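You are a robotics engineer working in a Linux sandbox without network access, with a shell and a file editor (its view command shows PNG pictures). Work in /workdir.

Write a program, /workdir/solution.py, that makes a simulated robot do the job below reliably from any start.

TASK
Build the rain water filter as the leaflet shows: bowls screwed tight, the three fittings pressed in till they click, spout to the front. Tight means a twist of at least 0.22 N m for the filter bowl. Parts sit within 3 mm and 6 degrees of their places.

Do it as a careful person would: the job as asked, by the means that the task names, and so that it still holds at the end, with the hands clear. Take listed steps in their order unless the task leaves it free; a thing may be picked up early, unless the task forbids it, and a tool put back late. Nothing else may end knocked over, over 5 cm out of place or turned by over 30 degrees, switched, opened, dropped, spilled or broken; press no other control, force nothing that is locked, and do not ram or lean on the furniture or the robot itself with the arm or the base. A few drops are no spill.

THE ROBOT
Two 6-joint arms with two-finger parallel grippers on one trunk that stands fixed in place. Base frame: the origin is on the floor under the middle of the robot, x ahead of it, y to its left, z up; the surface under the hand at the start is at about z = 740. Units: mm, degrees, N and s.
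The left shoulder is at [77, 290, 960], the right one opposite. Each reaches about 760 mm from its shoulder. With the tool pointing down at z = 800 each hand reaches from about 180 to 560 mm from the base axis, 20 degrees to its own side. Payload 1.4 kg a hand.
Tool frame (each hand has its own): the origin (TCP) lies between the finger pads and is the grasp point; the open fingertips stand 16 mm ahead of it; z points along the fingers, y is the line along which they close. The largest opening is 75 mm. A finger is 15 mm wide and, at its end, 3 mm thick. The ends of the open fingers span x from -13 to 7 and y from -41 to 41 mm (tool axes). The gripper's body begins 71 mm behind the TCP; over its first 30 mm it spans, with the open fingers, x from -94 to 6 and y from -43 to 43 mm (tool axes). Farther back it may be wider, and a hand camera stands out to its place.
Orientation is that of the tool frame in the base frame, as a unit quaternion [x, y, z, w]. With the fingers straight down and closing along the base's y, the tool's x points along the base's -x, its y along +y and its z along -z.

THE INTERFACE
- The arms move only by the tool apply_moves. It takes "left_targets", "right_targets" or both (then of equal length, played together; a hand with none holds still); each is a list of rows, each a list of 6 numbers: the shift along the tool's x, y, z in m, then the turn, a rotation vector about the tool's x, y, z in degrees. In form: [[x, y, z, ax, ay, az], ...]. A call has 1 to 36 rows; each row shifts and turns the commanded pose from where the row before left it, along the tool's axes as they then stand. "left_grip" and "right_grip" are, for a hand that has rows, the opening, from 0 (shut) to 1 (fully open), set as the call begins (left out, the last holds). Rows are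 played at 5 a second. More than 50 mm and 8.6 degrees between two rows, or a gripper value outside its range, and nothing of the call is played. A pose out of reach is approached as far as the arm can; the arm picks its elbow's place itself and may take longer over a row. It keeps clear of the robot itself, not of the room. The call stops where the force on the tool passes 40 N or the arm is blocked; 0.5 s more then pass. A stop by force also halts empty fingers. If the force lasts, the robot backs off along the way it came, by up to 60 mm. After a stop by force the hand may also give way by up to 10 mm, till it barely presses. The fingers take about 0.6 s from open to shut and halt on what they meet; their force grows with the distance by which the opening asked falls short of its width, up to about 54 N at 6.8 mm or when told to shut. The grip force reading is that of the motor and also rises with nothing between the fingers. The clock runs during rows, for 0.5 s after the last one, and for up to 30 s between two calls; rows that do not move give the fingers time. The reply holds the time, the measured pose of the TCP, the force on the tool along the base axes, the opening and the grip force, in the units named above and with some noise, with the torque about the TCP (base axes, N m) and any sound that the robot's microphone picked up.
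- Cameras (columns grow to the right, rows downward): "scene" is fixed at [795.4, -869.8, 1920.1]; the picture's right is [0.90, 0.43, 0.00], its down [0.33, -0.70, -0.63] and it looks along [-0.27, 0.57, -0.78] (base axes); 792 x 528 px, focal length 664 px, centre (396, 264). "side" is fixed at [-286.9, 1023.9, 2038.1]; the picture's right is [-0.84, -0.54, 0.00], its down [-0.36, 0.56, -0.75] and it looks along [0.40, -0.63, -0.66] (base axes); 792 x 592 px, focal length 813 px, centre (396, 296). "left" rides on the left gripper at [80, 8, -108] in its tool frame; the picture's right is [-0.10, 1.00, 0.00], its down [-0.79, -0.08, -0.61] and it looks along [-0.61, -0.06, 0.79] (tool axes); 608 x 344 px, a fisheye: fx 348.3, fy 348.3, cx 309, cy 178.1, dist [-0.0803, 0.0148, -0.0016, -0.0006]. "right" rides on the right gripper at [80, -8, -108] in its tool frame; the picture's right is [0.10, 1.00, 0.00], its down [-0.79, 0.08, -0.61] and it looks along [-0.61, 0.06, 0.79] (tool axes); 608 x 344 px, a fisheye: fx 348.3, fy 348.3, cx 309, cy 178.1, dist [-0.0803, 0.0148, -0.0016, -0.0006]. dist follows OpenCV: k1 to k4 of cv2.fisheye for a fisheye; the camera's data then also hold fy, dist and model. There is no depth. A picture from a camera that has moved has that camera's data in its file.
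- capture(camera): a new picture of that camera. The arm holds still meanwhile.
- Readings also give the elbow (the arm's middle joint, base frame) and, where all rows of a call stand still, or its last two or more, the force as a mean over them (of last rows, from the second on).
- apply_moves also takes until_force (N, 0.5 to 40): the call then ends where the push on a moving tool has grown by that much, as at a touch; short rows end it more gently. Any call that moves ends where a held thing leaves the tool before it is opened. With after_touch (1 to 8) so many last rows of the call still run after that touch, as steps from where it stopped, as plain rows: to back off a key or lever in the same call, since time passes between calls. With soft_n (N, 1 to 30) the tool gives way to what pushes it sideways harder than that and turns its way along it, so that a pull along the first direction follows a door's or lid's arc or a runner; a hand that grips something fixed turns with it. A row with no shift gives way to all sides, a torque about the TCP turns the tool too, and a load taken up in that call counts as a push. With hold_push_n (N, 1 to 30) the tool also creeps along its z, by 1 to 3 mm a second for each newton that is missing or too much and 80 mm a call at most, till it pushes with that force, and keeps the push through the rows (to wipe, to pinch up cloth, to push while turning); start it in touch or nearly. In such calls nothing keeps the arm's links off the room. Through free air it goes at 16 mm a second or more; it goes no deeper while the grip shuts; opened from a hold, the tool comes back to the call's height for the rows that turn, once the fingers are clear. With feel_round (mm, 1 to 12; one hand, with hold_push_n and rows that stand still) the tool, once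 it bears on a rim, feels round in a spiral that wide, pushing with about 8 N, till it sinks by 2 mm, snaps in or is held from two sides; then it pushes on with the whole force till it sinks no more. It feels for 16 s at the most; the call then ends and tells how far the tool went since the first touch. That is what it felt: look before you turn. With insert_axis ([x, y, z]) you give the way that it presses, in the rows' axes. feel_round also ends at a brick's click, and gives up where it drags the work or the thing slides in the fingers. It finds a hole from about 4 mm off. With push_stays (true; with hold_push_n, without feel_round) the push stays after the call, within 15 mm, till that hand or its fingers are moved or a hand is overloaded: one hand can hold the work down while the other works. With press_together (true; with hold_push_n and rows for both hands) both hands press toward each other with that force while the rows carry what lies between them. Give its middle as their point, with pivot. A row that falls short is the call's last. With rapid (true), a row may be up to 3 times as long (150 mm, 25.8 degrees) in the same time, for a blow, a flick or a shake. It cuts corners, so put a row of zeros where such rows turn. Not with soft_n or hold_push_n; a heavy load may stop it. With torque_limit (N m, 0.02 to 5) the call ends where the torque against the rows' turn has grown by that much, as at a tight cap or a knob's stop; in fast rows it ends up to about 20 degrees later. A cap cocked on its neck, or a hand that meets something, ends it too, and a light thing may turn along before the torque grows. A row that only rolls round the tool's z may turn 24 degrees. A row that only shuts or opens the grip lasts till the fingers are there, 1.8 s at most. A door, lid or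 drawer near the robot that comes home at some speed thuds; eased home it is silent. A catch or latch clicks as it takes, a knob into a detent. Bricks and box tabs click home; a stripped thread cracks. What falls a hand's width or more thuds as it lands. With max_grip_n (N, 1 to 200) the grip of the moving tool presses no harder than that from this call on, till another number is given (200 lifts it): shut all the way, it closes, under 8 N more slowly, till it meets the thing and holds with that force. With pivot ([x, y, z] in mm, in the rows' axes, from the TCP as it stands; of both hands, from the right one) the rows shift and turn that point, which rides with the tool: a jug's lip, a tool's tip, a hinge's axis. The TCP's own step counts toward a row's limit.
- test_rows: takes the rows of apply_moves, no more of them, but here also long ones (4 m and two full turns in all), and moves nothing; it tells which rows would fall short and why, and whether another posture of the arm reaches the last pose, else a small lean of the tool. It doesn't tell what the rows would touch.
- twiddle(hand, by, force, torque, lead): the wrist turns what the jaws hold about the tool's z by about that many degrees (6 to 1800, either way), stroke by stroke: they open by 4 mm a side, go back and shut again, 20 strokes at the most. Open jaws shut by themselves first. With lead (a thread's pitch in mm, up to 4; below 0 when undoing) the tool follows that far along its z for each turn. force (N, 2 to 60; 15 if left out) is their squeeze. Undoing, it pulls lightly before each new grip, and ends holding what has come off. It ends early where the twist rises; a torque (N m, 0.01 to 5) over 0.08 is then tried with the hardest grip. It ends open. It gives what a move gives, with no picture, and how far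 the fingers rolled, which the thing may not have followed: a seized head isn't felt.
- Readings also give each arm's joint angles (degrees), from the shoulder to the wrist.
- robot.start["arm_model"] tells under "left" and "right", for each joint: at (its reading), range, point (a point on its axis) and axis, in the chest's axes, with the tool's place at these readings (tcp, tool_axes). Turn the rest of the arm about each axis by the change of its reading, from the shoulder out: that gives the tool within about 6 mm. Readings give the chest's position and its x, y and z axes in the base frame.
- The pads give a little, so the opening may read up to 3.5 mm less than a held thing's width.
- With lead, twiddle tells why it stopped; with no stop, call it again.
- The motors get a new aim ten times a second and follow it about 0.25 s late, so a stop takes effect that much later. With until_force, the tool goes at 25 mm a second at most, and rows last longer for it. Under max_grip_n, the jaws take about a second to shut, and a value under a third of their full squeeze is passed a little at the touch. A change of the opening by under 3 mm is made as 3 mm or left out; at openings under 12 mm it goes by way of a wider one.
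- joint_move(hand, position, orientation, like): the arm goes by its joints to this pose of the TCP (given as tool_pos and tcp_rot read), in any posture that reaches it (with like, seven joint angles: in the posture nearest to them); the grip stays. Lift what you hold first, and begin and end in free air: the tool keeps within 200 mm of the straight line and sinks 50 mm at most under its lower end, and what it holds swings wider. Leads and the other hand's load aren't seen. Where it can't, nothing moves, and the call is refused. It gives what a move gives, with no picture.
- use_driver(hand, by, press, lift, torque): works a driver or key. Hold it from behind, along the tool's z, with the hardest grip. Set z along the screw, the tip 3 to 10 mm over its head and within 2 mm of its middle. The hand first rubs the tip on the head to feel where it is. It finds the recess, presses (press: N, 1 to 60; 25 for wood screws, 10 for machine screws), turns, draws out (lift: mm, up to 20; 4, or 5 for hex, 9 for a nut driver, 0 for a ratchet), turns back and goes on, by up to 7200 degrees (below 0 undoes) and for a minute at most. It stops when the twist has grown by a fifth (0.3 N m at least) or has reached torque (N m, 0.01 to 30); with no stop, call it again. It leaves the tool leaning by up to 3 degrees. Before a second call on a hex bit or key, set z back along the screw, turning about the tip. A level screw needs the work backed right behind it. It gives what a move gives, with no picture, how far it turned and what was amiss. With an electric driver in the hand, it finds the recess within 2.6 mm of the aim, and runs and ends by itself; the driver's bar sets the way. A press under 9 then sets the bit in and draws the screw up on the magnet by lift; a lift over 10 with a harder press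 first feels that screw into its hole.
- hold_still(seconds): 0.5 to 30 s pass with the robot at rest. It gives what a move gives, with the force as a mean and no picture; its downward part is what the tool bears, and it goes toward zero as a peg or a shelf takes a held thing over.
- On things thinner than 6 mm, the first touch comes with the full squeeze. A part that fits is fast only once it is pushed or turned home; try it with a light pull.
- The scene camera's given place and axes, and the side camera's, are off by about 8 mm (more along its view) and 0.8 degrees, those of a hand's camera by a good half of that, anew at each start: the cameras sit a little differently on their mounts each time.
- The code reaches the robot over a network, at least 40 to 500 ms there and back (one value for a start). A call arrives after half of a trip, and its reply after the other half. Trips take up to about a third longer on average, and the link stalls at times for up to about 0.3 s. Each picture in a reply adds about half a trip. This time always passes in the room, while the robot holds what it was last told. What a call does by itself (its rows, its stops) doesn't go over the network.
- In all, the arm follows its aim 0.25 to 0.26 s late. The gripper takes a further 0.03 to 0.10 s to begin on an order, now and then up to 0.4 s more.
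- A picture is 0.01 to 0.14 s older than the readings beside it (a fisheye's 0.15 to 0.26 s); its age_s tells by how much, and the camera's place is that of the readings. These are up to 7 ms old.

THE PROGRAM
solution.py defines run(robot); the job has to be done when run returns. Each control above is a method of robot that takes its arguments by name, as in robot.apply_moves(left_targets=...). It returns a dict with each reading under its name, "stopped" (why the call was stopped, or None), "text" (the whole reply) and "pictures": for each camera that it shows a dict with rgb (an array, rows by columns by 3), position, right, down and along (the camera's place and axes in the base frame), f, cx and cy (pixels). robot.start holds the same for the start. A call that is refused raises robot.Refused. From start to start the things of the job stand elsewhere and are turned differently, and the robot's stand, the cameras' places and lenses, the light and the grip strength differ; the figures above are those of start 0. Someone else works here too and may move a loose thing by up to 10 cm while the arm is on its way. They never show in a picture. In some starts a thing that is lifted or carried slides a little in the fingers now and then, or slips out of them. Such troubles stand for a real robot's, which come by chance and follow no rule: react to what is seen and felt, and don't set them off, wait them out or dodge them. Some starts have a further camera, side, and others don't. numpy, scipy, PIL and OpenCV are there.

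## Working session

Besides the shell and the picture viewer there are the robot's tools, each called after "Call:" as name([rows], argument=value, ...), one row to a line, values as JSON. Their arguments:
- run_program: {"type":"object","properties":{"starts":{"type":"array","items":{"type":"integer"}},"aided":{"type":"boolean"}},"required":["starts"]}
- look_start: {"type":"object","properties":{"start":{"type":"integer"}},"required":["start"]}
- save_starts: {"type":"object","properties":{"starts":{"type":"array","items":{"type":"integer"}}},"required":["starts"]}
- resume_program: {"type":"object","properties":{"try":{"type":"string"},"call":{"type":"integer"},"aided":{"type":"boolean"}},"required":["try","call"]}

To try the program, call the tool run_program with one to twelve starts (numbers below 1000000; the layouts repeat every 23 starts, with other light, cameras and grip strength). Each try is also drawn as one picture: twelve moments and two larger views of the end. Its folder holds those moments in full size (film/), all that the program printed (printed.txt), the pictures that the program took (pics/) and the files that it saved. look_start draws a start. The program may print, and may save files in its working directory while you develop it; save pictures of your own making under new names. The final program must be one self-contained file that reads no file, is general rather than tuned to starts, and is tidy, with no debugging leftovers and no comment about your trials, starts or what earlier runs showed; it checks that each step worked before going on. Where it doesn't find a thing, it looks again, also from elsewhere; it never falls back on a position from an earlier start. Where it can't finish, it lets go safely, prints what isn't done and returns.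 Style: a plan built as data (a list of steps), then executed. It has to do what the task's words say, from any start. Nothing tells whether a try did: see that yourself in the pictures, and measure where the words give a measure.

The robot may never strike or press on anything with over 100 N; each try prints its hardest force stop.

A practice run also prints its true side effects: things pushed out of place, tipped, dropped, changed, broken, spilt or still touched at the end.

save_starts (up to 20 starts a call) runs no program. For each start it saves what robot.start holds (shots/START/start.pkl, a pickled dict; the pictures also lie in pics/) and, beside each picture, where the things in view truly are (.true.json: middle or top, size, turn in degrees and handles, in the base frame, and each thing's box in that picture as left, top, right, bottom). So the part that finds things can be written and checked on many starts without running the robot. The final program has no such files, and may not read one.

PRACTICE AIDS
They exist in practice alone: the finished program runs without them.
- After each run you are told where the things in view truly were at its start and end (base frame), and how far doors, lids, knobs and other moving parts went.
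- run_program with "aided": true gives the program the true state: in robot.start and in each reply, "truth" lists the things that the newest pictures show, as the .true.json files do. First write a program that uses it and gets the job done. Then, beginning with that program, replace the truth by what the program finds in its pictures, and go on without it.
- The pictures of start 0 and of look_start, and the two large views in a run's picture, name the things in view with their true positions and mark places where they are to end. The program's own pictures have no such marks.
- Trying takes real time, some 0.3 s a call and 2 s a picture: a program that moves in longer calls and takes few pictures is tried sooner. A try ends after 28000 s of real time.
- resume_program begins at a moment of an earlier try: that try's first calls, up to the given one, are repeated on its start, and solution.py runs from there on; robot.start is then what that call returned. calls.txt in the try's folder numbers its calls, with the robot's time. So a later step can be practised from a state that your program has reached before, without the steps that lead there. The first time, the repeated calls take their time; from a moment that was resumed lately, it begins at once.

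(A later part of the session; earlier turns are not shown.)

```bash
cd /workdir; cat src/h_work.py
```

```text
# ---------------------------------------------------------------- keeping track of the things

INVENTORY = [(LEAFLET, 1), (BOWL, 3), *[(kind, 1) for kind in CARTRIDGES.values()], (SEAL_REST, 1), (HOLDER, 1),
             (SEAL, 3), (HOSE_TAIL, 1), (GAUGE, 1), (SPOUT, 1)]


class Watcher:
    """Finds the things, notices when one is no longer where it was, and finds it again."""

    def __init__(self, cell):
        self.cell = cell

    def find_manifold(self):
        cell = self.cell
        shots = [Shot(picture, stated_pose(picture), []) for picture in cell.robot.start['pictures'].values()]
        cell.unknown = [([block('dark', (200, 900), (-800, 800), (TABLE, TABLE + 110))], np.eye(4))]
        for arm, swing in itertools.product(cell.arms.values(), (25, 0, 45)):
            pose = find_manifold(shots)
            if pose is not None:
                cell.manifold = Thing(MANIFOLD, pose)
                cell.unknown = [([block('dark', (-300, 300), (-700, 700), (0, 100)),
                                  block('dark', (105, 400), (-320, 250), (0, 290))], pose)]
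                return
            cell.travel(arm, np.array([swing, 0, 85, 65, 90, 0.0]))
            pictures = [cell.robot.capture(camera=name)['pictures'][name] for name in (arm.hand, 'scene')]
            shots = [Shot(picture, stated_pose(picture), []) for picture in pictures] + shots[:4]
        raise Trouble('the manifold is nowhere to be seen')

    def sweep(self, calibrate=False):
        """Pictures of the whole table."""
        cell, shots = self.cell, []
        points = cell.table_points()
        wanted = np.full(len(points), 2)
        for arm in cell.arms.values():
            new = cell.calibrate(arm) if calibrate else self.views(apply(cell.manifold.pose, (0, 0, DECK)), 400, 1, arm)
            for shot in new[:3:2]:
                wanted -= shot.sees(points, 22) & (norm(points - shot.pose[:3, 3]) < 520)
            shots += new + list(cell.sweep(arm, points, wanted, new[0]))
        for shot in shots:
            shot.pose = shot.arm.calibration.camera(shot.q, shot.sighting)
        return shots

    def whole_table(self, shots):
        centre = self.cell.manifold.pose[:2, 3]
        return Search(shots, centre - (330, 640), centre + (390, 640))

    def survey(self):
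        """Finds everything; returns the cartridge that the label of each neck asks for."""
        cell = self.cell
        self.find_manifold()
        for arm in cell.arms.values():
            arm.calibration.learn_mount(Shot(cell.robot.start['pictures'][arm.hand], None, arm.tints), arm.opening)
        shots = self.sweep(calibrate=True)
        labels = self.read_labels(shots)
        for _ in range(3):
            search, missing = self.whole_table(shots), []
            for kind, count in INVENTORY:
                count -= sum(thing.kind is kind for thing in cell.things)
                fits = search.find(kind, cell.scenery(), count) if count else []
                cell.things += [Thing(kind, kind.tidy(fit.pose)) for fit in fits]
                missing += [kind] * (count - len(fits))
            if not missing:
                break
            shots = self.sweep()
        if any(kind in SEATS for kind in missing):
            raise Trouble('not found: ' + ', '.join(kind.name for kind in missing))
        cell.unknown = [(cell.unknown[0][0][1:], cell.manifold.pose)] if LEAFLET in missing else []
        return labels

    def read_labels(self, shots):
        points = apply(self.cell.manifold.pose, [(-42, y + LABEL_OFFSET, LABEL_HEIGHT) for y in NECKS])
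        seen = np.array([shot.sees(points) & (shot.pose[2, 3] - TABLE < 1.5 * (points[:, 0] - shot.pose[0, 3])) for shot in shots])
        shares = {colour: (np.array([pick(shot.map(colour), shot.pixels(points)) for shot in shots]) * seen).sum(0) / (seen.sum(0) + 1)
                  for colour in CARTRIDGES}
        order = max(itertools.permutations(CARTRIDGES), key=lambda order: sum(shares[c][k] for k, c in enumerate(order)))
        return {y: CARTRIDGES[colour] for y, colour in zip(NECKS, order)}

    def look(self, arm, *but):
        """Takes a picture, and marks as lost what it should show but does not."""
        shot = self.cell.look(arm)
        camera = inv(shot.pose)
        for thing in self.cell.standing(self.cell.manifold, *but):
            distance = norm(apply(camera, thing.middle))
            if thing.seat is None and distance < 380 and shot.sees(apply(thing.pose, thing.kind.skin)).mean() > 0.75:
                scenery = self.cell.scenery(thing) + arm.load()
                fit = fit_thing(thing.kind, thing.pose, level_spread(thing.kind, thing.pose, 3, 2, 1, 3), [shot], scenery, (5, 2.5))
                thing.lost = fit.expected > 25 and fit.share < 0.17
        return shot

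    def views(self, point, distance, count, arm=None, start=0):
        """Pictures of a place from different sides, by the given arm or else by the nearer one."""
        cell, shots, used = self.cell, [], []
        arms = sorted(cell.arms.values(), key=lambda a: (a is not arm, -SIDE[a.hand] * point[1]))
        sides = np.roll([(-40, 40), (35, 50), (0, 75), (0, 25), (-70, 55), (70, 35)], -start, 0)
        for arm, (turn, depression) in itertools.product(arms, sides):
            if len(shots) < count:
                posture = cell.viewpoint(arm, point, cell.bearing(arm, point) + turn, depression, distance)
                if posture is not None and all(np.abs(posture - q).max() > 10 for q in used):
                    cell.travel(arm, posture)
                    shots.append(cell.look(arm))
                    used.append(posture)
        if not shots:
            raise Trouble('a place cannot be looked at')
        return shots

    def refit(self, thing, shots, sideways=3.0, upward=2.0, lean=2.0):
        """Takes the thing's pose from the pictures, or marks it as lost; tells whether they show it."""
        kind = thing.kind
        fit = fit_thing(kind, thing.pose, level_spread(kind, thing.pose, sideways, upward, lean, 6), shots, self.cell.scenery(thing))
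        thing.lost = fit.share < 0.3
        if not thing.lost:
            thing.pose = kind.tidy(fit.pose)
        return not thing.lost

    def seek(self, thing):
        """Looks for a lost thing, first round where it was and then everywhere."""
        kind, middle, was = thing.kind, thing.middle, thing.pose
        rests = list(kind.rests)
        if abs(apply(inv(self.cell.manifold.pose), middle)[0]) < 140 and kind in SEATS:
            rests += [(turned, on, heights) for turned, raised, heights in kind.rests if not raised
                      for on in ((DECK, NECK_TOP) if kind in (SEAL, BOWL) and turned is UPRIGHT else (DECK,))]
        shots = []
        for attempt in range(3):
            if attempt < 2:
                shots += self.views(middle, 230 + 100 * attempt, 3, start=3 * attempt)
            search = Search(shots, middle[:2] - 190, middle[:2] + 190) if attempt < 2 else self.whole_table(self.sweep())
            for fit in search.find(kind, self.cell.scenery(), 1, rests, lean=6, hints=[was]):
                thing.pose, thing.lost = kind.tidy(fit.pose), False
                if norm(thing.middle - middle) < 50 or self.refit(thing, self.views(thing.middle, 190, 2), lean=4):
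                    return
                thing.pose = was
        thing.missed += 1
        if kind not in SEATS:
            thing.lost = False
            return
        if thing.missed > 1:
            self.cell.things.remove(thing)
        raise Trouble(f'the {kind.name} is nowhere to be seen')

    def catch_up(self):
        for thing in list(self.cell.things):
            if thing.lost:
                self.seek(thing)


# ---------------------------------------------------------------- handling the things

HOPS = [np.zeros(3)] + [apply(rz(angle), (radius, 0, 0)) for radius, angles in
                        ((2.0, (0, 180, 60, 240, 120, 300)), (3.8, (0, 180, 30, 210, 330, 150, 60, 240, 300, 120, 90, 270)))
                        for angle in np.array(angles, float)]


class Builder:
    """Does the steps of the plan."""
    PITCH = 3.0

    def __init__(self, robot):
        self.cell = Cell(robot)
        self.watcher = Watcher(self.cell)
        self.way_out = {}

    def seat_pose(self, y, height, yaw=180.0):
        return self.cell.manifold.pose @ shift(0, y, height) @ rz(yaw)

    def goals(self, kind, y):
        seat = SEATS[kind]
        return [Station(self.seat_pose(y, seat.release, 180.0 + turn), seat.clear - seat.release, seat.rim - seat.release,
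                        abs(turn) / 60, care=1) for turn in ([0] if kind.round else range(-135, 136, 15))]

    def seated(self, kind, y):
        return next((t for t in self.cell.things if t.kind is kind and t.seat == y), None)

    def spare(self, kind):
        things = [t for t in self.cell.things if t.kind is kind and t.seat is None]
        if not things:
            raise Trouble(f'no {kind.name} is at hand')
        return things

    def sits(self, thing, y):
        seat = SEATS[thing.kind]
        x, dy, z = apply(inv(self.seat_pose(y, 0)), thing.pose[:3, 3])
        return (not thing.lost and math.hypot(x, dy) < 3.5 and seat.home - 4 < z < seat.loose + 4.5
                and angle_between(thing.pose[:3, 2], UP) < (6 if thing.kind is SEAL else 10))

    # -- grasping and letting go

    def approach(self, thing, hold, pose):
        """Takes the open hand to the thing's side and returns a picture from there."""
        cell, arm = self.cell, hold.arm
        cell.travel(arm, arm.joints(shift(HOVER * hold.way) @ pose @ hold.tool), hold.opening)
        shot = self.watcher.look(arm, thing)
        if any(other.lost and norm(other.middle - thing.middle) < 220 for other in cell.things):
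            raise Trouble(f'something has moved near the {thing.kind.name}')
        return shot

    def grip(self, kind, hold, goal, force=200):
        arm = hold.arm
        self.way_out[arm] = hold
        arm.settle(goal, 25 * hold.way, tolerance=1.3, along=1.3)
        arm.wait(5, 0, max_grip_n=force)
        if not max(0.3 * kind.width, kind.width - 5.5) < arm.opening < kind.width + 2.5:
            raise Trouble(f'the fingers have not got the {kind.name}')

    def let_go(self, kind, hold):
        arm = hold.arm
        arm.relax()
        arm.wait(3, kind.width + 9)
        arm.held = None
        arm.wait(2, hold.opening)
        arm.glide(shift(HOVER * hold.way) @ arm.tool, 6)
        self.way_out.pop(arm, None)

    def take(self, thing, hold):
        arm, kind = hold.arm, thing.kind
        shots = self.watcher.views(thing.middle, 170, 1, arm) if kind.radius < 45 and kind is not SEAL else []
        shots.append(self.approach(thing, hold, thing.pose))
        if not self.watcher.refit(thing, shots, 2.5, 1.2):
            raise Trouble(f'the {kind.name} is not where it was')
        spin = heading((inv(thing.pose) @ hold.station.pose)[:3, 0]) if kind.round else 0.0
        pose = shots[-1].bias @ thing.pose @ rz(spin)
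        thing.lost, thing.seat = True, None
        self.grip(kind, hold, pose @ hold.tool)
        x, _, z, _, turn, _ = untwist(inv(arm.tool) @ pose @ hold.tool)
        thing.lost, arm.held, arm.grasp = False, thing, twist((x, 0, z, 0, turn, 0)) @ inv(hold.tool)
        arm.width = arm.opening
        arm.glide(shift(0, 0, hold.station.lift) @ arm.tool, 6)
        del self.way_out[arm]

    def check_hand(self, arm):
        """Looks at how the thing lies in the hand; returns the picture."""
        kind = arm.held.kind
        if arm.opening < arm.width - min(4, 0.5 * arm.width):
            raise Trouble(f'the {kind.name} has slipped out of the hand')
        shot = self.watcher.look(arm)
        tool, roll = shot.pose @ inv(arm.calibration.mount()), 5 if kind is SEAL else 1
        pose = tool @ arm.grasp
        still, slid = (fit_thing(kind, pose, spread_about(pose, tool, far, 0.4, far, roll, turn, roll), [shot], self.cell.scenery(),
                                 radii, slack=0.2) for far, turn, radii in ((1.3, 2, (3, 2, 1.5)), (4, 8, (9, 6, 4, 2.5, 1.5))))
        fit = slid if slid.agreeing > 1.15 * still.agreeing + 5 else still
        if fit.share > 0.25:
            arm.grasp = inv(tool) @ fit.pose
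        return shot

    def lower(self, arm, station, goal):
        """Sets the held thing down; where it stands on the rim of its hole, tries beside that spot."""
        foot, heights = arm.grasp[:3, 3], []
        if station.lift > 60:
            arm.settle(shift(0, 0, station.lift - 12) @ goal, 12 * UP, foot, 1.5)
            arm.glide(shift(0, 0, 20) @ goal, 5)

        def attempt(hop):
            at = shift(hop) @ goal
            arm.settle(shift(0, 0, station.entry + 5) @ at, 15 * UP, foot, 0.7 if station.care == 1 else 1.5, 2)
            arm.glide(shift(0, 0, -2) @ at, 2.5)
            if station.entry:
                arm.push(3, foot, arm.q)
            return arm.miss(at, foot)[2]

        for hop in HOPS:
            heights.append(attempt(hop))
            if not station.entry or heights[-1] < max(0.5 * station.entry, min(max(heights), station.entry + 2) - 3.5):
                return
        raise Trouble(f'the {arm.held.kind.name} does not go into its hole')

    def put(self, arm, *choices):
        """Puts the held thing on the best of the first stations that allow it, else aside; returns the station."""
        thing = arm.held
        planner = Planner(self.cell, thing)
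        for _ in range(3):
            hold = next(filter(None, (planner.landing(arm, stations) for stations in choices)), None)
            hold = hold or planner.landing(arm, planner.waysides())
            if not hold:
                raise Trouble(f'there is no place for the {thing.kind.name}')
            tool, grasp = hold.station.pose @ hold.tool, arm.grasp
            self.cell.travel(arm, arm.joints(shift(0, 0, hold.station.lift) @ tool))
            shot = self.check_hand(arm)
            if alike(thing.kind, grasp, arm.grasp, 3, 5):
                break
        self.way_out[arm] = hold
        self.lower(arm, hold.station, shot.bias @ tool @ grasp @ inv(arm.grasp))
        thing.pose = tool @ grasp
        self.let_go(thing.kind, hold)
        return hold.station

    def confirm(self, arm, thing, pose, sideways=3.0, upward=1.0):
        """Looks whether the thing is near the pose, and looks for it if not."""
        thing.pose = pose
        if not self.watcher.refit(thing, [self.watcher.look(arm, thing)], sideways, upward):
            self.watcher.seek(thing)

    def recover(self):
        """Gets the hands free and empty after a step has failed."""
        for arm in self.cell.arms.values():
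            hold = self.way_out.pop(arm, None)
            arm.wait(2)
            if arm.held and arm.opening < arm.width - min(4, 0.5 * arm.width):
                arm.held.pose = shift(*arm.tool[:2, 3], TABLE)
                arm.held.lost, arm.held = True, None
            if hold and not arm.held:
                arm.relax()
                arm.wait(3, hold.opening)
            if hold or not arm.synced:
                rise = hold.way * HOVER if hold and not arm.held else UP * (hold.station.lift if hold else 30)
                arm.follow([q for q in arm.joints(shift(np.linspace(0, rise, 10)) @ arm.tool) if leeway(q) > 0])
            if arm.held:
                thing = arm.held
                self.put(arm)
                self.confirm(arm, thing, thing.pose)

    # -- the steps

    def clear(self, kind, y):
        """Moves a fitting aside while that can be done, if the bowls would bar the way to it."""
        self.watcher.catch_up()
        thing = self.spare(kind)[0]
        bowls = [(BOWL.pieces, self.seat_pose(neck, SEATS[BOWL].home)) for neck in NECKS]
        planner = Planner(self.cell, thing, bowls)
        now, later = (planner.costs(Station(thing.pose, present=present)).min() for present in (True, False))
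        if later > now + 3:
            _, hold, station = planner.first_leg(self.goals(kind, y), direct=False)
            if hold:
                self.take(thing, hold)
                self.put(hold.arm, [station])
                self.confirm(hold.arm, thing, thing.pose)

    def place(self, kind, y):
        """Brings a part of the kind to its seat."""
        goals = self.goals(kind, y)
        for _ in range(5):
            self.watcher.catch_up()
            for thing in self.cell.things:
                if thing.kind is kind and thing.seat in (None, y):
                    thing.seat = y if self.sits(thing, y) else None
            if self.seated(kind, y):
                return
            spare = [t for t in self.spare(kind) if norm(t.middle[:2] - goals[0].pose[:2, 3]) < 55] or self.spare(kind)
            legs = [(*Planner(self.cell, thing).first_leg(goals), thing) for thing in spare]
            _, hold, station, thing = min(legs, key=lambda leg: leg[0])
            if not hold:
                raise Trouble(f'there is no grasp for the {kind.name}')
            self.take(thing, hold)
            station = self.put(hold.arm, [station], goals)
            if station in goals:
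                self.confirm(hold.arm, thing, shift(0, 0, SEATS[kind].loose - SEATS[kind].release) @ thing.pose, 0.8, 2)
            else:
                self.confirm(hold.arm, thing, thing.pose)
        raise Trouble(f'the {kind.name} does not sit in its place')

    def swing(self, arm, goal, start, end, force=0.0):
        """Turns the hand about a seat's axis; goal gives the tool's pose for an angle."""
        angles = np.linspace(start, end, int(abs(end - start) / 6) + 2)[1:]
        extra = arm.bend_for(-force * UP, arm.tool[:3, 3])
        aims = arm.aims_for(arm.joints(np.array([goal(a) for a in angles])), extra)
        arm.play(aims + aims[-1:] * 2)
        return abs(arm.torque[2])

    def screw(self, kind, y):
        """Turns a bowl down its thread and tightens it."""
        thing, seat = self.seated(kind, y), SEATS[kind]
        hold, stroke = Planner(self.cell, thing).turning_hold(self.seat_pose(y, seat.home), -360)
        arm, pose = hold.arm, self.seat_pose(y, thing.pose[2, 3] - TABLE)
        bias, turned = self.approach(thing, hold, pose).bias, 0.0

        def goal(angle):
            height = max(pose[2, 3] - TABLE - self.PITCH * turned / 360, seat.home)
            return bias @ self.seat_pose(y, height) @ rz(angle) @ hold.tool

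        thing.lost, twist_felt = True, 0.0
        self.grip(kind, hold, goal(0), 30)
        while twist_felt < 0.45 and turned < 1700:
            angles = np.linspace(0, stroke, int(abs(stroke) / 35) + 2)
            for start, end in zip(angles, angles[1:]):
                twist_felt, turned = self.swing(arm, goal, start, end, 2.5), turned + start - end
                if twist_felt > 0.45:
                    break
            arm.relax()
            arm.wait(3, hold.opening)
            self.swing(arm, goal, end, 0)
            arm.wait(5, 0, max_grip_n=30 if twist_felt < 0.45 else 200)
        for angle in np.arange(0, max(stroke, -30), -1.5):
            twist_felt = self.swing(arm, goal, angle, angle - 1.5)
            if twist_felt > 0.8:
                break
        self.let_go(kind, hold)
        thing.pose, thing.lost = self.seat_pose(y, seat.home), False
        if twist_felt < 0.55 or turned < 360 * (seat.loose - seat.home) / self.PITCH - 200:
            self.watcher.refit(thing, self.watcher.views(thing.middle, 220, 2, start=3), 1, 5)
        if twist_felt < 0.55 or not self.sits(thing, y) or thing.pose[2, 3] > TABLE + seat.home + 3:
            raise Trouble('the bowl is not screwed home')

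    def astray(self, thing):
        """The turn that brings a thing in its port to the front without passing the bowls."""
        return 0.0 if thing.kind.round else (90 - heading((inv(self.cell.manifold.pose) @ thing.pose)[:3, 0])) % 360 - 270

    def press(self, kind, y):
        """Turns a fitting the right way round in its port and presses it in."""
        thing, seat = self.seated(kind, y), SEATS[kind]
        for _ in range(5):
            wanted = self.astray(thing)
            pose = self.seat_pose(y, np.clip(thing.pose[2, 3] - TABLE, seat.home + 1, seat.loose + 2), 180 - wanted)
            hold, turn = Planner(self.cell, thing).turning_hold(pose, wanted)
            arm = hold.arm
            pose = self.approach(thing, hold, pose).bias @ pose
            thing.lost = True
            self.grip(kind, hold, pose @ hold.tool)
            start, ready = 0.0, kind.round
            for _ in range(0 if ready else 4):
                self.swing(arm, lambda angle: pose @ rz(angle) @ hold.tool, start, turn, 1.5)
                thing.pose = thing.pose @ rz(turn - start)
                seen = self.watcher.refit(thing, [self.cell.look(arm)], 0.8, 2)
                start, turn = turn, turn + self.astray(thing)
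                ready = seen and abs(turn - start) < 2.5
                if ready or not seen or abs(turn - start) > 15:
                    break
            arm.sounds = ''
            clicked = ready and self.click(arm, inv(hold.tool)[:3, 3])
            self.let_go(kind, hold)
            if clicked:
                thing.pose, thing.lost = self.seat_pose(y, seat.home), False
                return
            self.watcher.seek(thing)
            if ready or not self.sits(thing, y):
                break
        raise Trouble(f'the {kind.name} has not clicked home')

    def click(self, arm, foot):
        """Presses harder and harder till the fitting in the hand clicks."""
        for force in (6, 12, 17, 23, 30):
            try:
                arm.push(force, foot, arm.q)
            except Trouble:
                arm.wait(2)
            if 'snap' in arm.sounds or 'click' in arm.sounds:
                return True
        return False


# ---------------------------------------------------------------- the plan

@dataclass
class Step:
    words: str
    kind: Kind
    y: float
    actions: tuple


def make_plan(cell, labels):
    """The leaflet's stages in their order; within a stage the steps' order is free."""
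    def necks(*kinds):
        side = np.mean([apply(inv(cell.manifold.pose), t.middle)[1] for t in cell.things if t.kind in kinds])
        return sorted(NECKS, key=lambda y: -abs(y - side))

    fittings = [(kind, PORTS[kind.name]) for kind in (HOSE_TAIL, GAUGE, SPOUT)]
    return [[Step(f'the {kind.name} laid within reach', kind, y, ('clear',)) for kind, y in fittings],
            [Step(f'the seal on neck {NECKS.index(y) + 1}', SEAL, y, ('place',)) for y in necks(SEAL)],
            [Step(f'the {labels[y].name} in its neck', labels[y], y, ('place',)) for y in necks(*labels.values())],
            [Step(f'the bowl screwed on neck {NECKS.index(y) + 1}', BOWL, y, ('place', 'screw')) for y in necks(BOWL)],
            [Step(f'the {kind.name} pressed in', kind, y, ('place', 'press')) for kind, y in fittings]]


def attempt(*actions):
    """Runs actions till one fails; tells whether none did."""
    try:
        for action in actions:
            action()
    except Trouble as trouble:
        print(f'Trouble: {trouble}.')
        return False
    return True


def execute(builder, plan):
    """Does the plan's stages as far as that goes; returns the steps that are left."""
    for k, stage in enumerate(plan):
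        waiting = list(stage)
        for step in [step for _ in range(2) for step in stage for _ in range(3)]:
            if step in waiting:
                if attempt(*[functools.partial(getattr(builder, action), step.kind, step.y) for action in step.actions]):
                    waiting.remove(step)
                elif not any(attempt(builder.recover) for _ in range(3)):
                    break
        if waiting:
            return waiting + [step for later in plan[k + 1:] for step in later]
    return []


def run(robot):
    builder = Builder(robot)
    try:
        left = execute(builder, make_plan(builder.cell, builder.watcher.survey()))
        print('Not done: ' + '; '.join(step.words for step in left) + '.' if left else 'The filter is built.')
    except Trouble as trouble:
        print(f'Nothing is done: {trouble}.')
    for arm in builder.cell.arms.values():
        attempt(functools.partial(builder.cell.park, arm))
```

```bash
cd /workdir; cat src/e_arm.py src/f_cell.py
```

```text
# ---------------------------------------------------------------- an arm

class Arm:
    """One arm, steered by its joints; they are soft and lag behind their aim by their friction."""
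    STIFFNESS = np.array([80.0, 80, 80, 10, 10, 10])
    RUN_UP = np.array([0.5, 0.8, 0.8, 1.2, 1.2, 1.2])

    def __init__(self, robot, hand):
        self.robot, self.hand, self.calibration = robot, hand, Calibration(hand)
        self.lag = {1: np.array([0.45, 1.15, 0.65, 0.85, 0.6, 0.55]), -1: np.array([-0.45, -1.6, -1.2, -0.85, -0.6, -0.55])}
        self.way, self.trim = np.ones(6), np.zeros(6)
        self.tints, self.sounds, self.synced = [], '', True
        self.held, self.grasp, self.width = None, None, 0.0
        self.read(robot.start)
        self.aim = self.reading.copy()

    def read(self, reply):
        q = np.delete(reply[self.hand + '_joint angles'], 2)
        J = np.radians(jacobian(self.hand, q)[:3])
        short = reply[self.hand + '_tool_pos'] - forward(self.hand, q)[:3, 3]
        self.reading = q + J.T @ np.linalg.solve(J @ J.T + np.eye(3), short)
        self.opening = float(reply[self.hand + '_opening'])
        self.force = np.array(reply.get(self.hand + '_mean force', reply[self.hand + '_contact_force']), float)
        self.torque = np.array(reply[self.hand + '_torque'], float)
        self.sounds += ' '.join(line for line in reply.get('text', '').lower().splitlines() if line.startswith('heard'))

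    @property
    def q(self):
        return self.reading + Calibration.PLAY * np.clip((self.aim - self.reading) / 0.3, -1, 1)

    @property
    def tool(self):
        return self.calibration.tool(self.q)

    def joints(self, T):
        return self.calibration.joints(T)

    def load(self):
        return [(self.held.pieces, self.tool @ self.grasp)] if self.held else []

    def lead(self):
        return np.where(self.way > 0, self.lag[1], self.lag[-1]) + self.trim

    def play(self, aims, opening=None, **options):
        """Sends the joints through these aims, one a row."""
        poses, last = [forward(self.hand, self.aim)], self.aim
        steps = []
        for aim in np.clip(aims, Q_LOW + 0.3, Q_HIGH - 0.3):
            aim[2] = max(aim[2], 17.0)
            span = untwist(inv(forward(self.hand, last)) @ forward(self.hand, aim))
            count = int(max(norm(span[:3]) / 42, norm(span[3:]) / 7.5)) + 1
            steps += [last + (aim - last) * (k + 1) / count for k in range(count)]
            last = aim
        poses += list(forward(self.hand, steps))
        rows = [(untwist(inv(a) @ b) / (1000, 1000, 1000, 1, 1, 1)).tolist() for a, b in zip(poses, poses[1:])]
        if opening is not None:
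            options[self.hand + '_grip'] = float(np.clip(opening / 75, 0, 1))
        for k in range(0, len(rows), 36):
            reply = self.robot.apply_moves(**{self.hand + '_targets': rows[k:k + 36]}, **options)
            self.read(reply)
            self.aim = steps[k:k + 36][-1]
            if reply['stopped']:
                self.aim, self.synced = self.reading.copy(), False
                raise Trouble(f"the {self.hand} arm was stopped: {reply['stopped']}")

    def resync(self):
        """Makes the aim known again after a stop; the hand has to be in free air."""
        T = forward(self.hand, self.reading)
        aim = self.reading.copy()
        try:
            self.read(self.robot.joint_move(hand=self.hand, position=T[:3, 3].tolist(), like=np.insert(aim, 2, 0).tolist(),
                                            orientation=Rotation.from_matrix(T[:3, :3]).as_quat().tolist()))
            self.aim = aim
        except self.robot.Refused:
            pass
        self.synced = True

    def wait(self, rows=2, opening=None, **options):
        self.play([self.aim] * rows, opening, **options)

    def aims_for(self, postures, extra=0.0):
        """Aims that lead the postures by the friction of the joints as they move."""
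        aims, last = [], self.q
        for q in postures:
            moved = np.abs(q - last) > 0.12
            way = np.where(moved, np.sign(q - last), self.way)
            self.trim[way != self.way] = 0
            self.way, last = way, np.where(moved, q, last)
            aims.append(q + self.lead() + extra)
        return aims

    def follow(self, postures, opening=None, rest=2, **options):
        aims = self.aims_for(postures)
        self.play(aims + aims[-1:] * rest, opening, **options)

    def line(self, goal, step=8.0):
        """Postures along the straight line from where the tool is, slowing down at the end."""
        span = untwist(inv(self.tool) @ goal)
        count = int(max(norm(span[:3]), 4 * norm(span[3:])) / step) + 1
        shares = np.r_[np.arange(1, count), count - 0.55, count - 0.2, count] / count
        postures = self.joints(np.array([blend(self.tool, goal, s) for s in shares]))
        if leeway(postures).min() < 0:
            raise Trouble(f'a pose is out of reach of the {self.hand} arm')
        return postures

    def glide(self, goal, step=8.0, opening=None):
        self.follow(self.line(goal, step), opening)

    def miss(self, goal, point=(0, 0, 0)):
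        """How far a point of the tool lies from where it would be at the goal."""
        return apply(self.tool, point) - apply(goal, point)

    def settle(self, goal, back, point=(0, 0, 0), tolerance=1.0, along=3.0, tries=4):
        """Runs up to the goal from back (a shift), again and again till the point is close across that way."""
        q, start = self.joints(goal), self.joints(shift(back) @ goal)
        if min(leeway(q), leeway(start)) < 0:
            raise Trouble(f'a pose is out of reach of the {self.hand} arm')
        way = np.where(q >= start, 1, -1)
        start = q - way * np.maximum(np.abs(q - start), self.RUN_UP)
        trim = np.zeros(6)
        for attempt in range(tries):
            aims = self.aims_for([start, start])
            self.way, self.trim = way, trim
            self.play(aims + [start + (q - start) * s + self.lead() for s in (0.3, 0.55, 0.75, 0.9, 1, 1, 1)])
            error = np.clip(q - self.q, -1, 1)
            for sign, lag in self.lag.items():
                lag += 0.15 * (error + trim) * (way == sign)
            trim = 0.85 * trim + (0.65 if attempt == 0 else 0.4) * error
            self.trim = self.aim - q - np.where(way > 0, self.lag[1], self.lag[-1])
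            miss = self.miss(goal, point)
            if max(norm(np.cross(miss, unit(back))) / tolerance, abs(miss @ unit(back)) / along) < 1 + 0.15 * attempt:
                break

    def bend_for(self, force, point, torque=(0, 0, 0)):
        """How much farther the joints have to aim for the tool to exert this force at a place, and this torque."""
        J = jacobian(self.hand, self.reading)
        moment = np.cross(point - self.tool[:3, 3], force) / 1000 + torque
        return np.degrees((J[:3].T @ force / 1000 + J[3:].T @ moment) / self.STIFFNESS)

    def push(self, force, point, q):
        """Pushes straight down at a point of the tool, which is held up near the posture q."""
        self.play([q + np.sign(force) * self.lead() + self.bend_for(-force * UP, apply(self.tool, point))] * 3)

    def relax(self):
        self.trim = np.zeros(6)
        self.play([self.q + 0.5 * self.lead()] * 2)


# ---------------------------------------------------------------- the work place

@functools.cache
def gripper_balls(opening):
    """Balls that fill the gripper, its wrist and its camera: x, y, z and radius in the tool frame."""
    balls = []
    for z in (14.5, 10, 4, -3, -11, -20, -30, -41, -52):
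        near, far, inner, outer = (np.interp(-z, -FINGER[:, 0], FINGER[:, k]) for k in (1, 2, 3, 5))
        r = (outer - inner) / 2
        balls += [(x, side * (opening / 2 + inner + r), z, r) for side in (1, -1)
                  for x in np.linspace(near - r, far + r, int((near - far) / max(5, 1.6 * r)) + 1)]
    wide = max(opening / 2 + 15, 43)
    balls += [(x, y, -70, 13) for x in (-80, -61, -42, -22, -3) for y in np.linspace(-wide, wide, 6)]
    balls += [(x, y, -90, 20) for x in (-73, -42, -10) for y in (-22, 22)]
    balls += [(-44, 0, z, r) for z, r in ((-118, 32), (-145, 34), (-175, 42))]
    return np.array(balls + [(x, 0, -126, 9) for x in (0, 17, 34, 51)] + [(83, y, -121, 22) for y in (-8, 8)])


def firm_radii(balls):
    """The radii to count against what stands firm, which the fingertips may come closer to."""
    return balls[:, 3] - 5 * ramp(balls[:, 2], -12, 4) * (balls[:, 3] > 0)


def gaps(points, radii, obstacles, far):
    """The least gap, up to far, between each set of balls and the obstacles, given as (pieces, pose)."""
    count = points.shape[1]
    least, points = np.full(len(points), float(far)), points.reshape(-1, 3)
    reach = np.tile(radii, len(least)) + far
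    low, high = points.T - reach, points.T + reach
    for pieces, T in obstacles:
        corners = apply(T, np.vstack([piece.points for piece in pieces]))
        near = np.nonzero(low[2] < corners[:, 2].max())[0]
        for axis in (1, 0):
            near = near[(low[axis, near] < corners[:, axis].max()) & (high[axis, near] > corners[:, axis].min())]
        local, rows, radius = apply(inv(T), points[near]), near // count, radii[near % count]
        for piece in pieces if len(near) else ():
            rough = norm(np.maximum(np.maximum(piece.points.min(0) - local, local - piece.points.max(0)), 0))
            k = np.nonzero((rough - radius < least[rows]) | (rough == 0))[0]
            exact = (local[k] @ piece.normals.T + piece.offsets).max(1, initial=-np.inf)
            np.minimum.at(least, rows[k], np.where(exact > 0, np.maximum(exact, rough[k]), exact) - radius[k])
    return least


@dataclass(eq=False)
class Thing:
    """A thing on the table; seat is its place along the manifold once it is there, lost that it has to be looked for."""
    kind: Kind
    pose: np.ndarray
    seat: float = None
    lost: bool = False
    missed: int = 0

    @property
    def pieces(self):
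        return self.kind.pieces

    @property
    def middle(self):
        return apply(self.pose, self.kind.middle)


class Cell:
    """The robot and what it knows of the things before it."""
    PLATFORM = [block('dark', (-70, 168), (-436, 436), (795, 856))]
    HAUNT = [prism('dark', 140, 0, 95, sides=12)]

    def __init__(self, robot):
        self.robot = robot
        self.arms = {hand: Arm(robot, hand) for hand in SIDE}
        self.manifold, self.things, self.unknown = None, [], []
        self.random = np.random.default_rng(0)

    def other(self, arm):
        return next(a for a in self.arms.values() if a is not arm)

    def standing(self, *but):
        held = [arm.held for arm in self.arms.values()]
        return [t for t in [self.manifold, *self.things] if t and not t.lost and t not in but and t not in held]

    def scenery(self, *but):
        return [(t.pieces, t.pose) for t in self.standing(*but)]

    # -- moving

    def clearance(self, arm, q, opening=None, but=(), extra=(), load=True, far=50):
        """The least gap, for each posture, between the arm with its load and anything else."""
        balls = gripper_balls(round(arm.opening if opening is None else opening))
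        if load and arm.held:
            balls = np.vstack([balls, np.pad(apply(arm.grasp, arm.held.kind.skin), ((0, 0), (0, 1)))])
        values = arm.calibration.values
        frames = [arm.calibration.foot(values) @ T for T in links(arm.hand, np.atleast_2d(q) + values[5:11])]
        elbow, wrist = frames[2][:, :3, 3], frames[3][:, :3, 3]
        fore = np.stack([wrist + (elbow - wrist) * s for s in (0, 0.25, 0.5)], 1)
        points = np.concatenate([apply(frames[6], balls[:, :3]), fore], 1)
        radii, lesser = (np.r_[r, 45, 45, 40] for r in (balls[:, 3], firm_radii(balls)))
        firm, loose = ([(t.pieces, t.pose) for t in self.standing(*but) if (t.kind in FIRM) == wanted] for wanted in (True, False))
        loose += [(self.HAUNT, shift(*t.middle[:2], TABLE)) for t in self.things if t.lost]
        loose += [*self.unknown, *extra, (self.PLATFORM, arm.calibration.foot(values))]
        return np.min([(points[..., 2] - lesser).min(1) - TABLE, gaps(points, lesser, firm, far), gaps(points, radii, loose, far)], 0)

    def path(self, arm, corners, step):
        postures = []
        for a, b in zip(corners, corners[1:]):
            count = int(np.abs((b - a) * (9, 10, 7, 5, 4, 4)).max() / step) + 1
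            postures += [a + (b - a) * (k + 1) / count for k in range(count)]
        return np.array(postures)

    def route(self, arm, goal, opening):
        """Corners of a way through free air to a posture."""
        start = arm.q
        ends = self.clearance(arm, [start, goal], opening)
        lifts = [np.array([0, -a, -b, 0, 0, 0]) for a, b in ((0, 0), (7, 0), (14, 0), (24, -4), (36, -10), (12, 14))]
        ways = sorted(((a, b) for a in lifts for b in lifts), key=lambda pair: np.abs(pair).sum())
        ways = [[start + a, goal + b] for a, b in ways]
        ways += [[start + a, (start + goal) / 2 + lifts[3] + self.random.normal(0, 15, 6), goal + b]
                 for a in lifts[1:] for b in lifts[1:]]
        best = (-np.inf, None)
        for middle in ways:
            corners = [start, *middle, goal]
            postures = self.path(arm, corners, 16)
            if leeway(postures).min() < min(1, leeway(start), leeway(goal)) - 0.01:
                continue
            tips = forward(arm.hand, np.vstack([start, postures, goal]))[:, :3, 3]
            need = np.minimum(25, np.minimum(ends[0] - 2 + 0.2 * norm(tips[1:-1] - tips[0]),
                                             ends[1] - 2 + 0.2 * norm(tips[1:-1] - tips[-1])))
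            spare = (self.clearance(arm, postures, opening) - need).min()
            if spare > best[0]:
                best = (spare, corners)
            if spare >= 0:
                break
        if best[0] < -12:
            raise Trouble(f'no free way for the {arm.hand} arm')
        return best[1]

    def travel(self, arm, goal, opening=None):
        """Takes the arm to a posture, after moving the other one out of the way."""
        if not np.allclose(goal, self.rest_posture(arm)):
            self.park(self.other(arm))
        if not arm.synced:
            arm.resync()
        if opening is not None and opening < arm.opening:
            arm.wait(1, opening)
        corners = self.route(arm, goal, opening)
        postures = self.path(arm, corners, 7.5)
        pace = np.where(self.clearance(arm, postures) > 45, 4, 2)
        chosen, k = [], 0
        while k < len(postures) - 1:
            chosen.append(postures[k])
            k += pace[k:k + 6].min()
        arm.follow(chosen + [goal], opening)

    @staticmethod
    def rest_posture(arm):
        return np.array([-38.0, 0, 95, 75, 90, 0])

    def park(self, arm):
        if np.abs(arm.q - self.rest_posture(arm)).max() > 6:
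            self.travel(arm, self.rest_posture(arm))

    # -- looking

    def look(self, arm):
        """Takes a picture with the hand's camera, and learns from the manifold in it."""
        picture = self.robot.capture(camera=arm.hand)['pictures'][arm.hand]
        calibration, q = arm.calibration, arm.q
        shot = Shot(picture, calibration.camera(q), arm.tints)
        if len(calibration.finger_sightings) < 3 and not arm.held:
            calibration.learn_mount(shot, arm.opening)
        shot.pose = calibration.camera(q)
        shot.hide(gripper_pieces(arm.opening), inv(calibration.mount()))
        others = self.scenery(self.manifold) + arm.load()
        deck = apply(self.manifold.pose, np.transpose(grid([-40, 40], np.linspace(-210, 210, 8), [DECK])))
        sighting = calibration.learn(shot, q, self.manifold, others) if shot.sees(deck).sum() >= 4 else None
        shot.arm, shot.q, shot.sighting = arm, q, sighting
        shot.pose = calibration.camera(q, sighting)
        shot.bias = calibration.camera(q) @ inv(shot.pose)
        return shot

    def viewpoint(self, arm, target, azimuth, depression, distance, roll=0.0):
        """A free posture from which the camera sees the target past the fingers, as nearly as can be from there."""
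        a, d, r = grid(np.arange(-60, 61, 15), np.arange(-30, 31, 10), np.array([1, 1.15, 1.3, 1.55, 1.9]))
        cost = np.abs(a) / 30 + np.abs(d) / 15 + (r - 1) * 5
        sight = shift(target) @ rz(azimuth + a) @ ry(np.clip(depression + d, 12, 88) + 90) @ rz(90.0 + roll)
        cameras = sight @ shift(0, 0, -distance * r) @ rx(-13.0)
        postures = arm.joints(cameras @ inv(arm.calibration.mount()))
        order = [k for k in np.argsort(cost) if leeway(postures[k]) > 4]
        for k in order[:120]:
            if self.in_sight(cameras[k], target) and self.clearance(arm, postures[k])[0] > 22:
                return postures[k]
        return None

    def in_sight(self, camera, target):
        eye = camera[:3, 3]
        reach = norm(target - eye) - 45
        for pieces, T in self.scenery():
            local, ray = apply(inv(T), eye), unit(target - eye) @ T[:3, :3]
            if any(piece.hit(local, ray[None])[0] < reach for piece in pieces):
                return False
        return True

    def bearing(self, arm, point):
        return heading(point - (60, 300 * SIDE[arm.hand], 0))

    def calibrate(self, arm):
        """Looks at the manifold from several sides; returns the pictures."""
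        s, shots = SIDE[arm.hand], []
        for y, azimuth, depression, distance, roll in ((30, -10, 50, 400, 0), (130, -35, 55, 300, 10), (150, 15, 35, 300, -12),
                                                       (-20, -50, 28, 300, -8), (0, 5, 42, 260, 14), (-110, -30, 35, 330, 0)):
            target = apply(self.manifold.pose, (0, y * s, DECK))
            posture = self.viewpoint(arm, target, azimuth * s, depression, distance, roll)
            if posture is not None:
                self.travel(arm, posture)
                shots.append(self.look(arm))
        if len(arm.calibration.sightings) < 3:
            raise Trouble(f'the {arm.hand} camera does not make out the manifold')
        return shots

    def table_points(self):
        x, y, _ = self.manifold.pose[:3, 3]
        points = np.transpose(grid(np.arange(x - 260, x + 240, 30), np.arange(y - 570, y + 600, 30), [TABLE + 15]))
        behind = (points[:, 0] > x + 130) & (np.abs(points[:, 1] - y + 55) < 190)
        return points[~behind & (norm(np.abs(points[:, :2]) - (60, 300)) < 690)]

    def sweep(self, arm, points, wanted, model):
        """Yields pictures till each point on the arm's side has been seen as often as wanted says."""
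        s = SIDE[arm.hand]
        radius, swing, height, tilt, roll = grid([200, 280, 360, 440], np.arange(-60, 61, 12), [930, 1010], [0, 18, 36], [-35, 0, 35])
        spots = np.c_[60 + radius * np.cos(np.radians(swing)), 300 * s + radius * np.sin(np.radians(swing)), height]
        postures = arm.joints(tool_pose(spots, swing + roll, tilt))
        postures = postures[leeway(postures) > 5]
        postures = postures[self.clearance(arm, postures) > 25]
        seen = apply(inv(arm.calibration.tool(postures) @ arm.calibration.mount()), points)
        pixels = model.lens.project(seen)
        blind = cv2.dilate(model.blind, np.ones((25, 25), np.uint8))
        covers = model.lens.inside(pixels, 22) & (pick(blind, pixels) == 0) & (norm(seen) < 520)
        for _ in range(7):
            gain = covers @ (np.maximum(wanted, 0) ** 2 * (points[:, 1] * s > -60))
            best = np.argmax(gain / (1 + np.abs(postures - arm.q).max(1) / 300))
            if gain[best] < 12:
                return
            self.travel(arm, postures[best])
            wanted -= covers[best]
            covers[np.abs(postures - postures[best]).max(1) < 20] = False
            yield self.look(arm)
```

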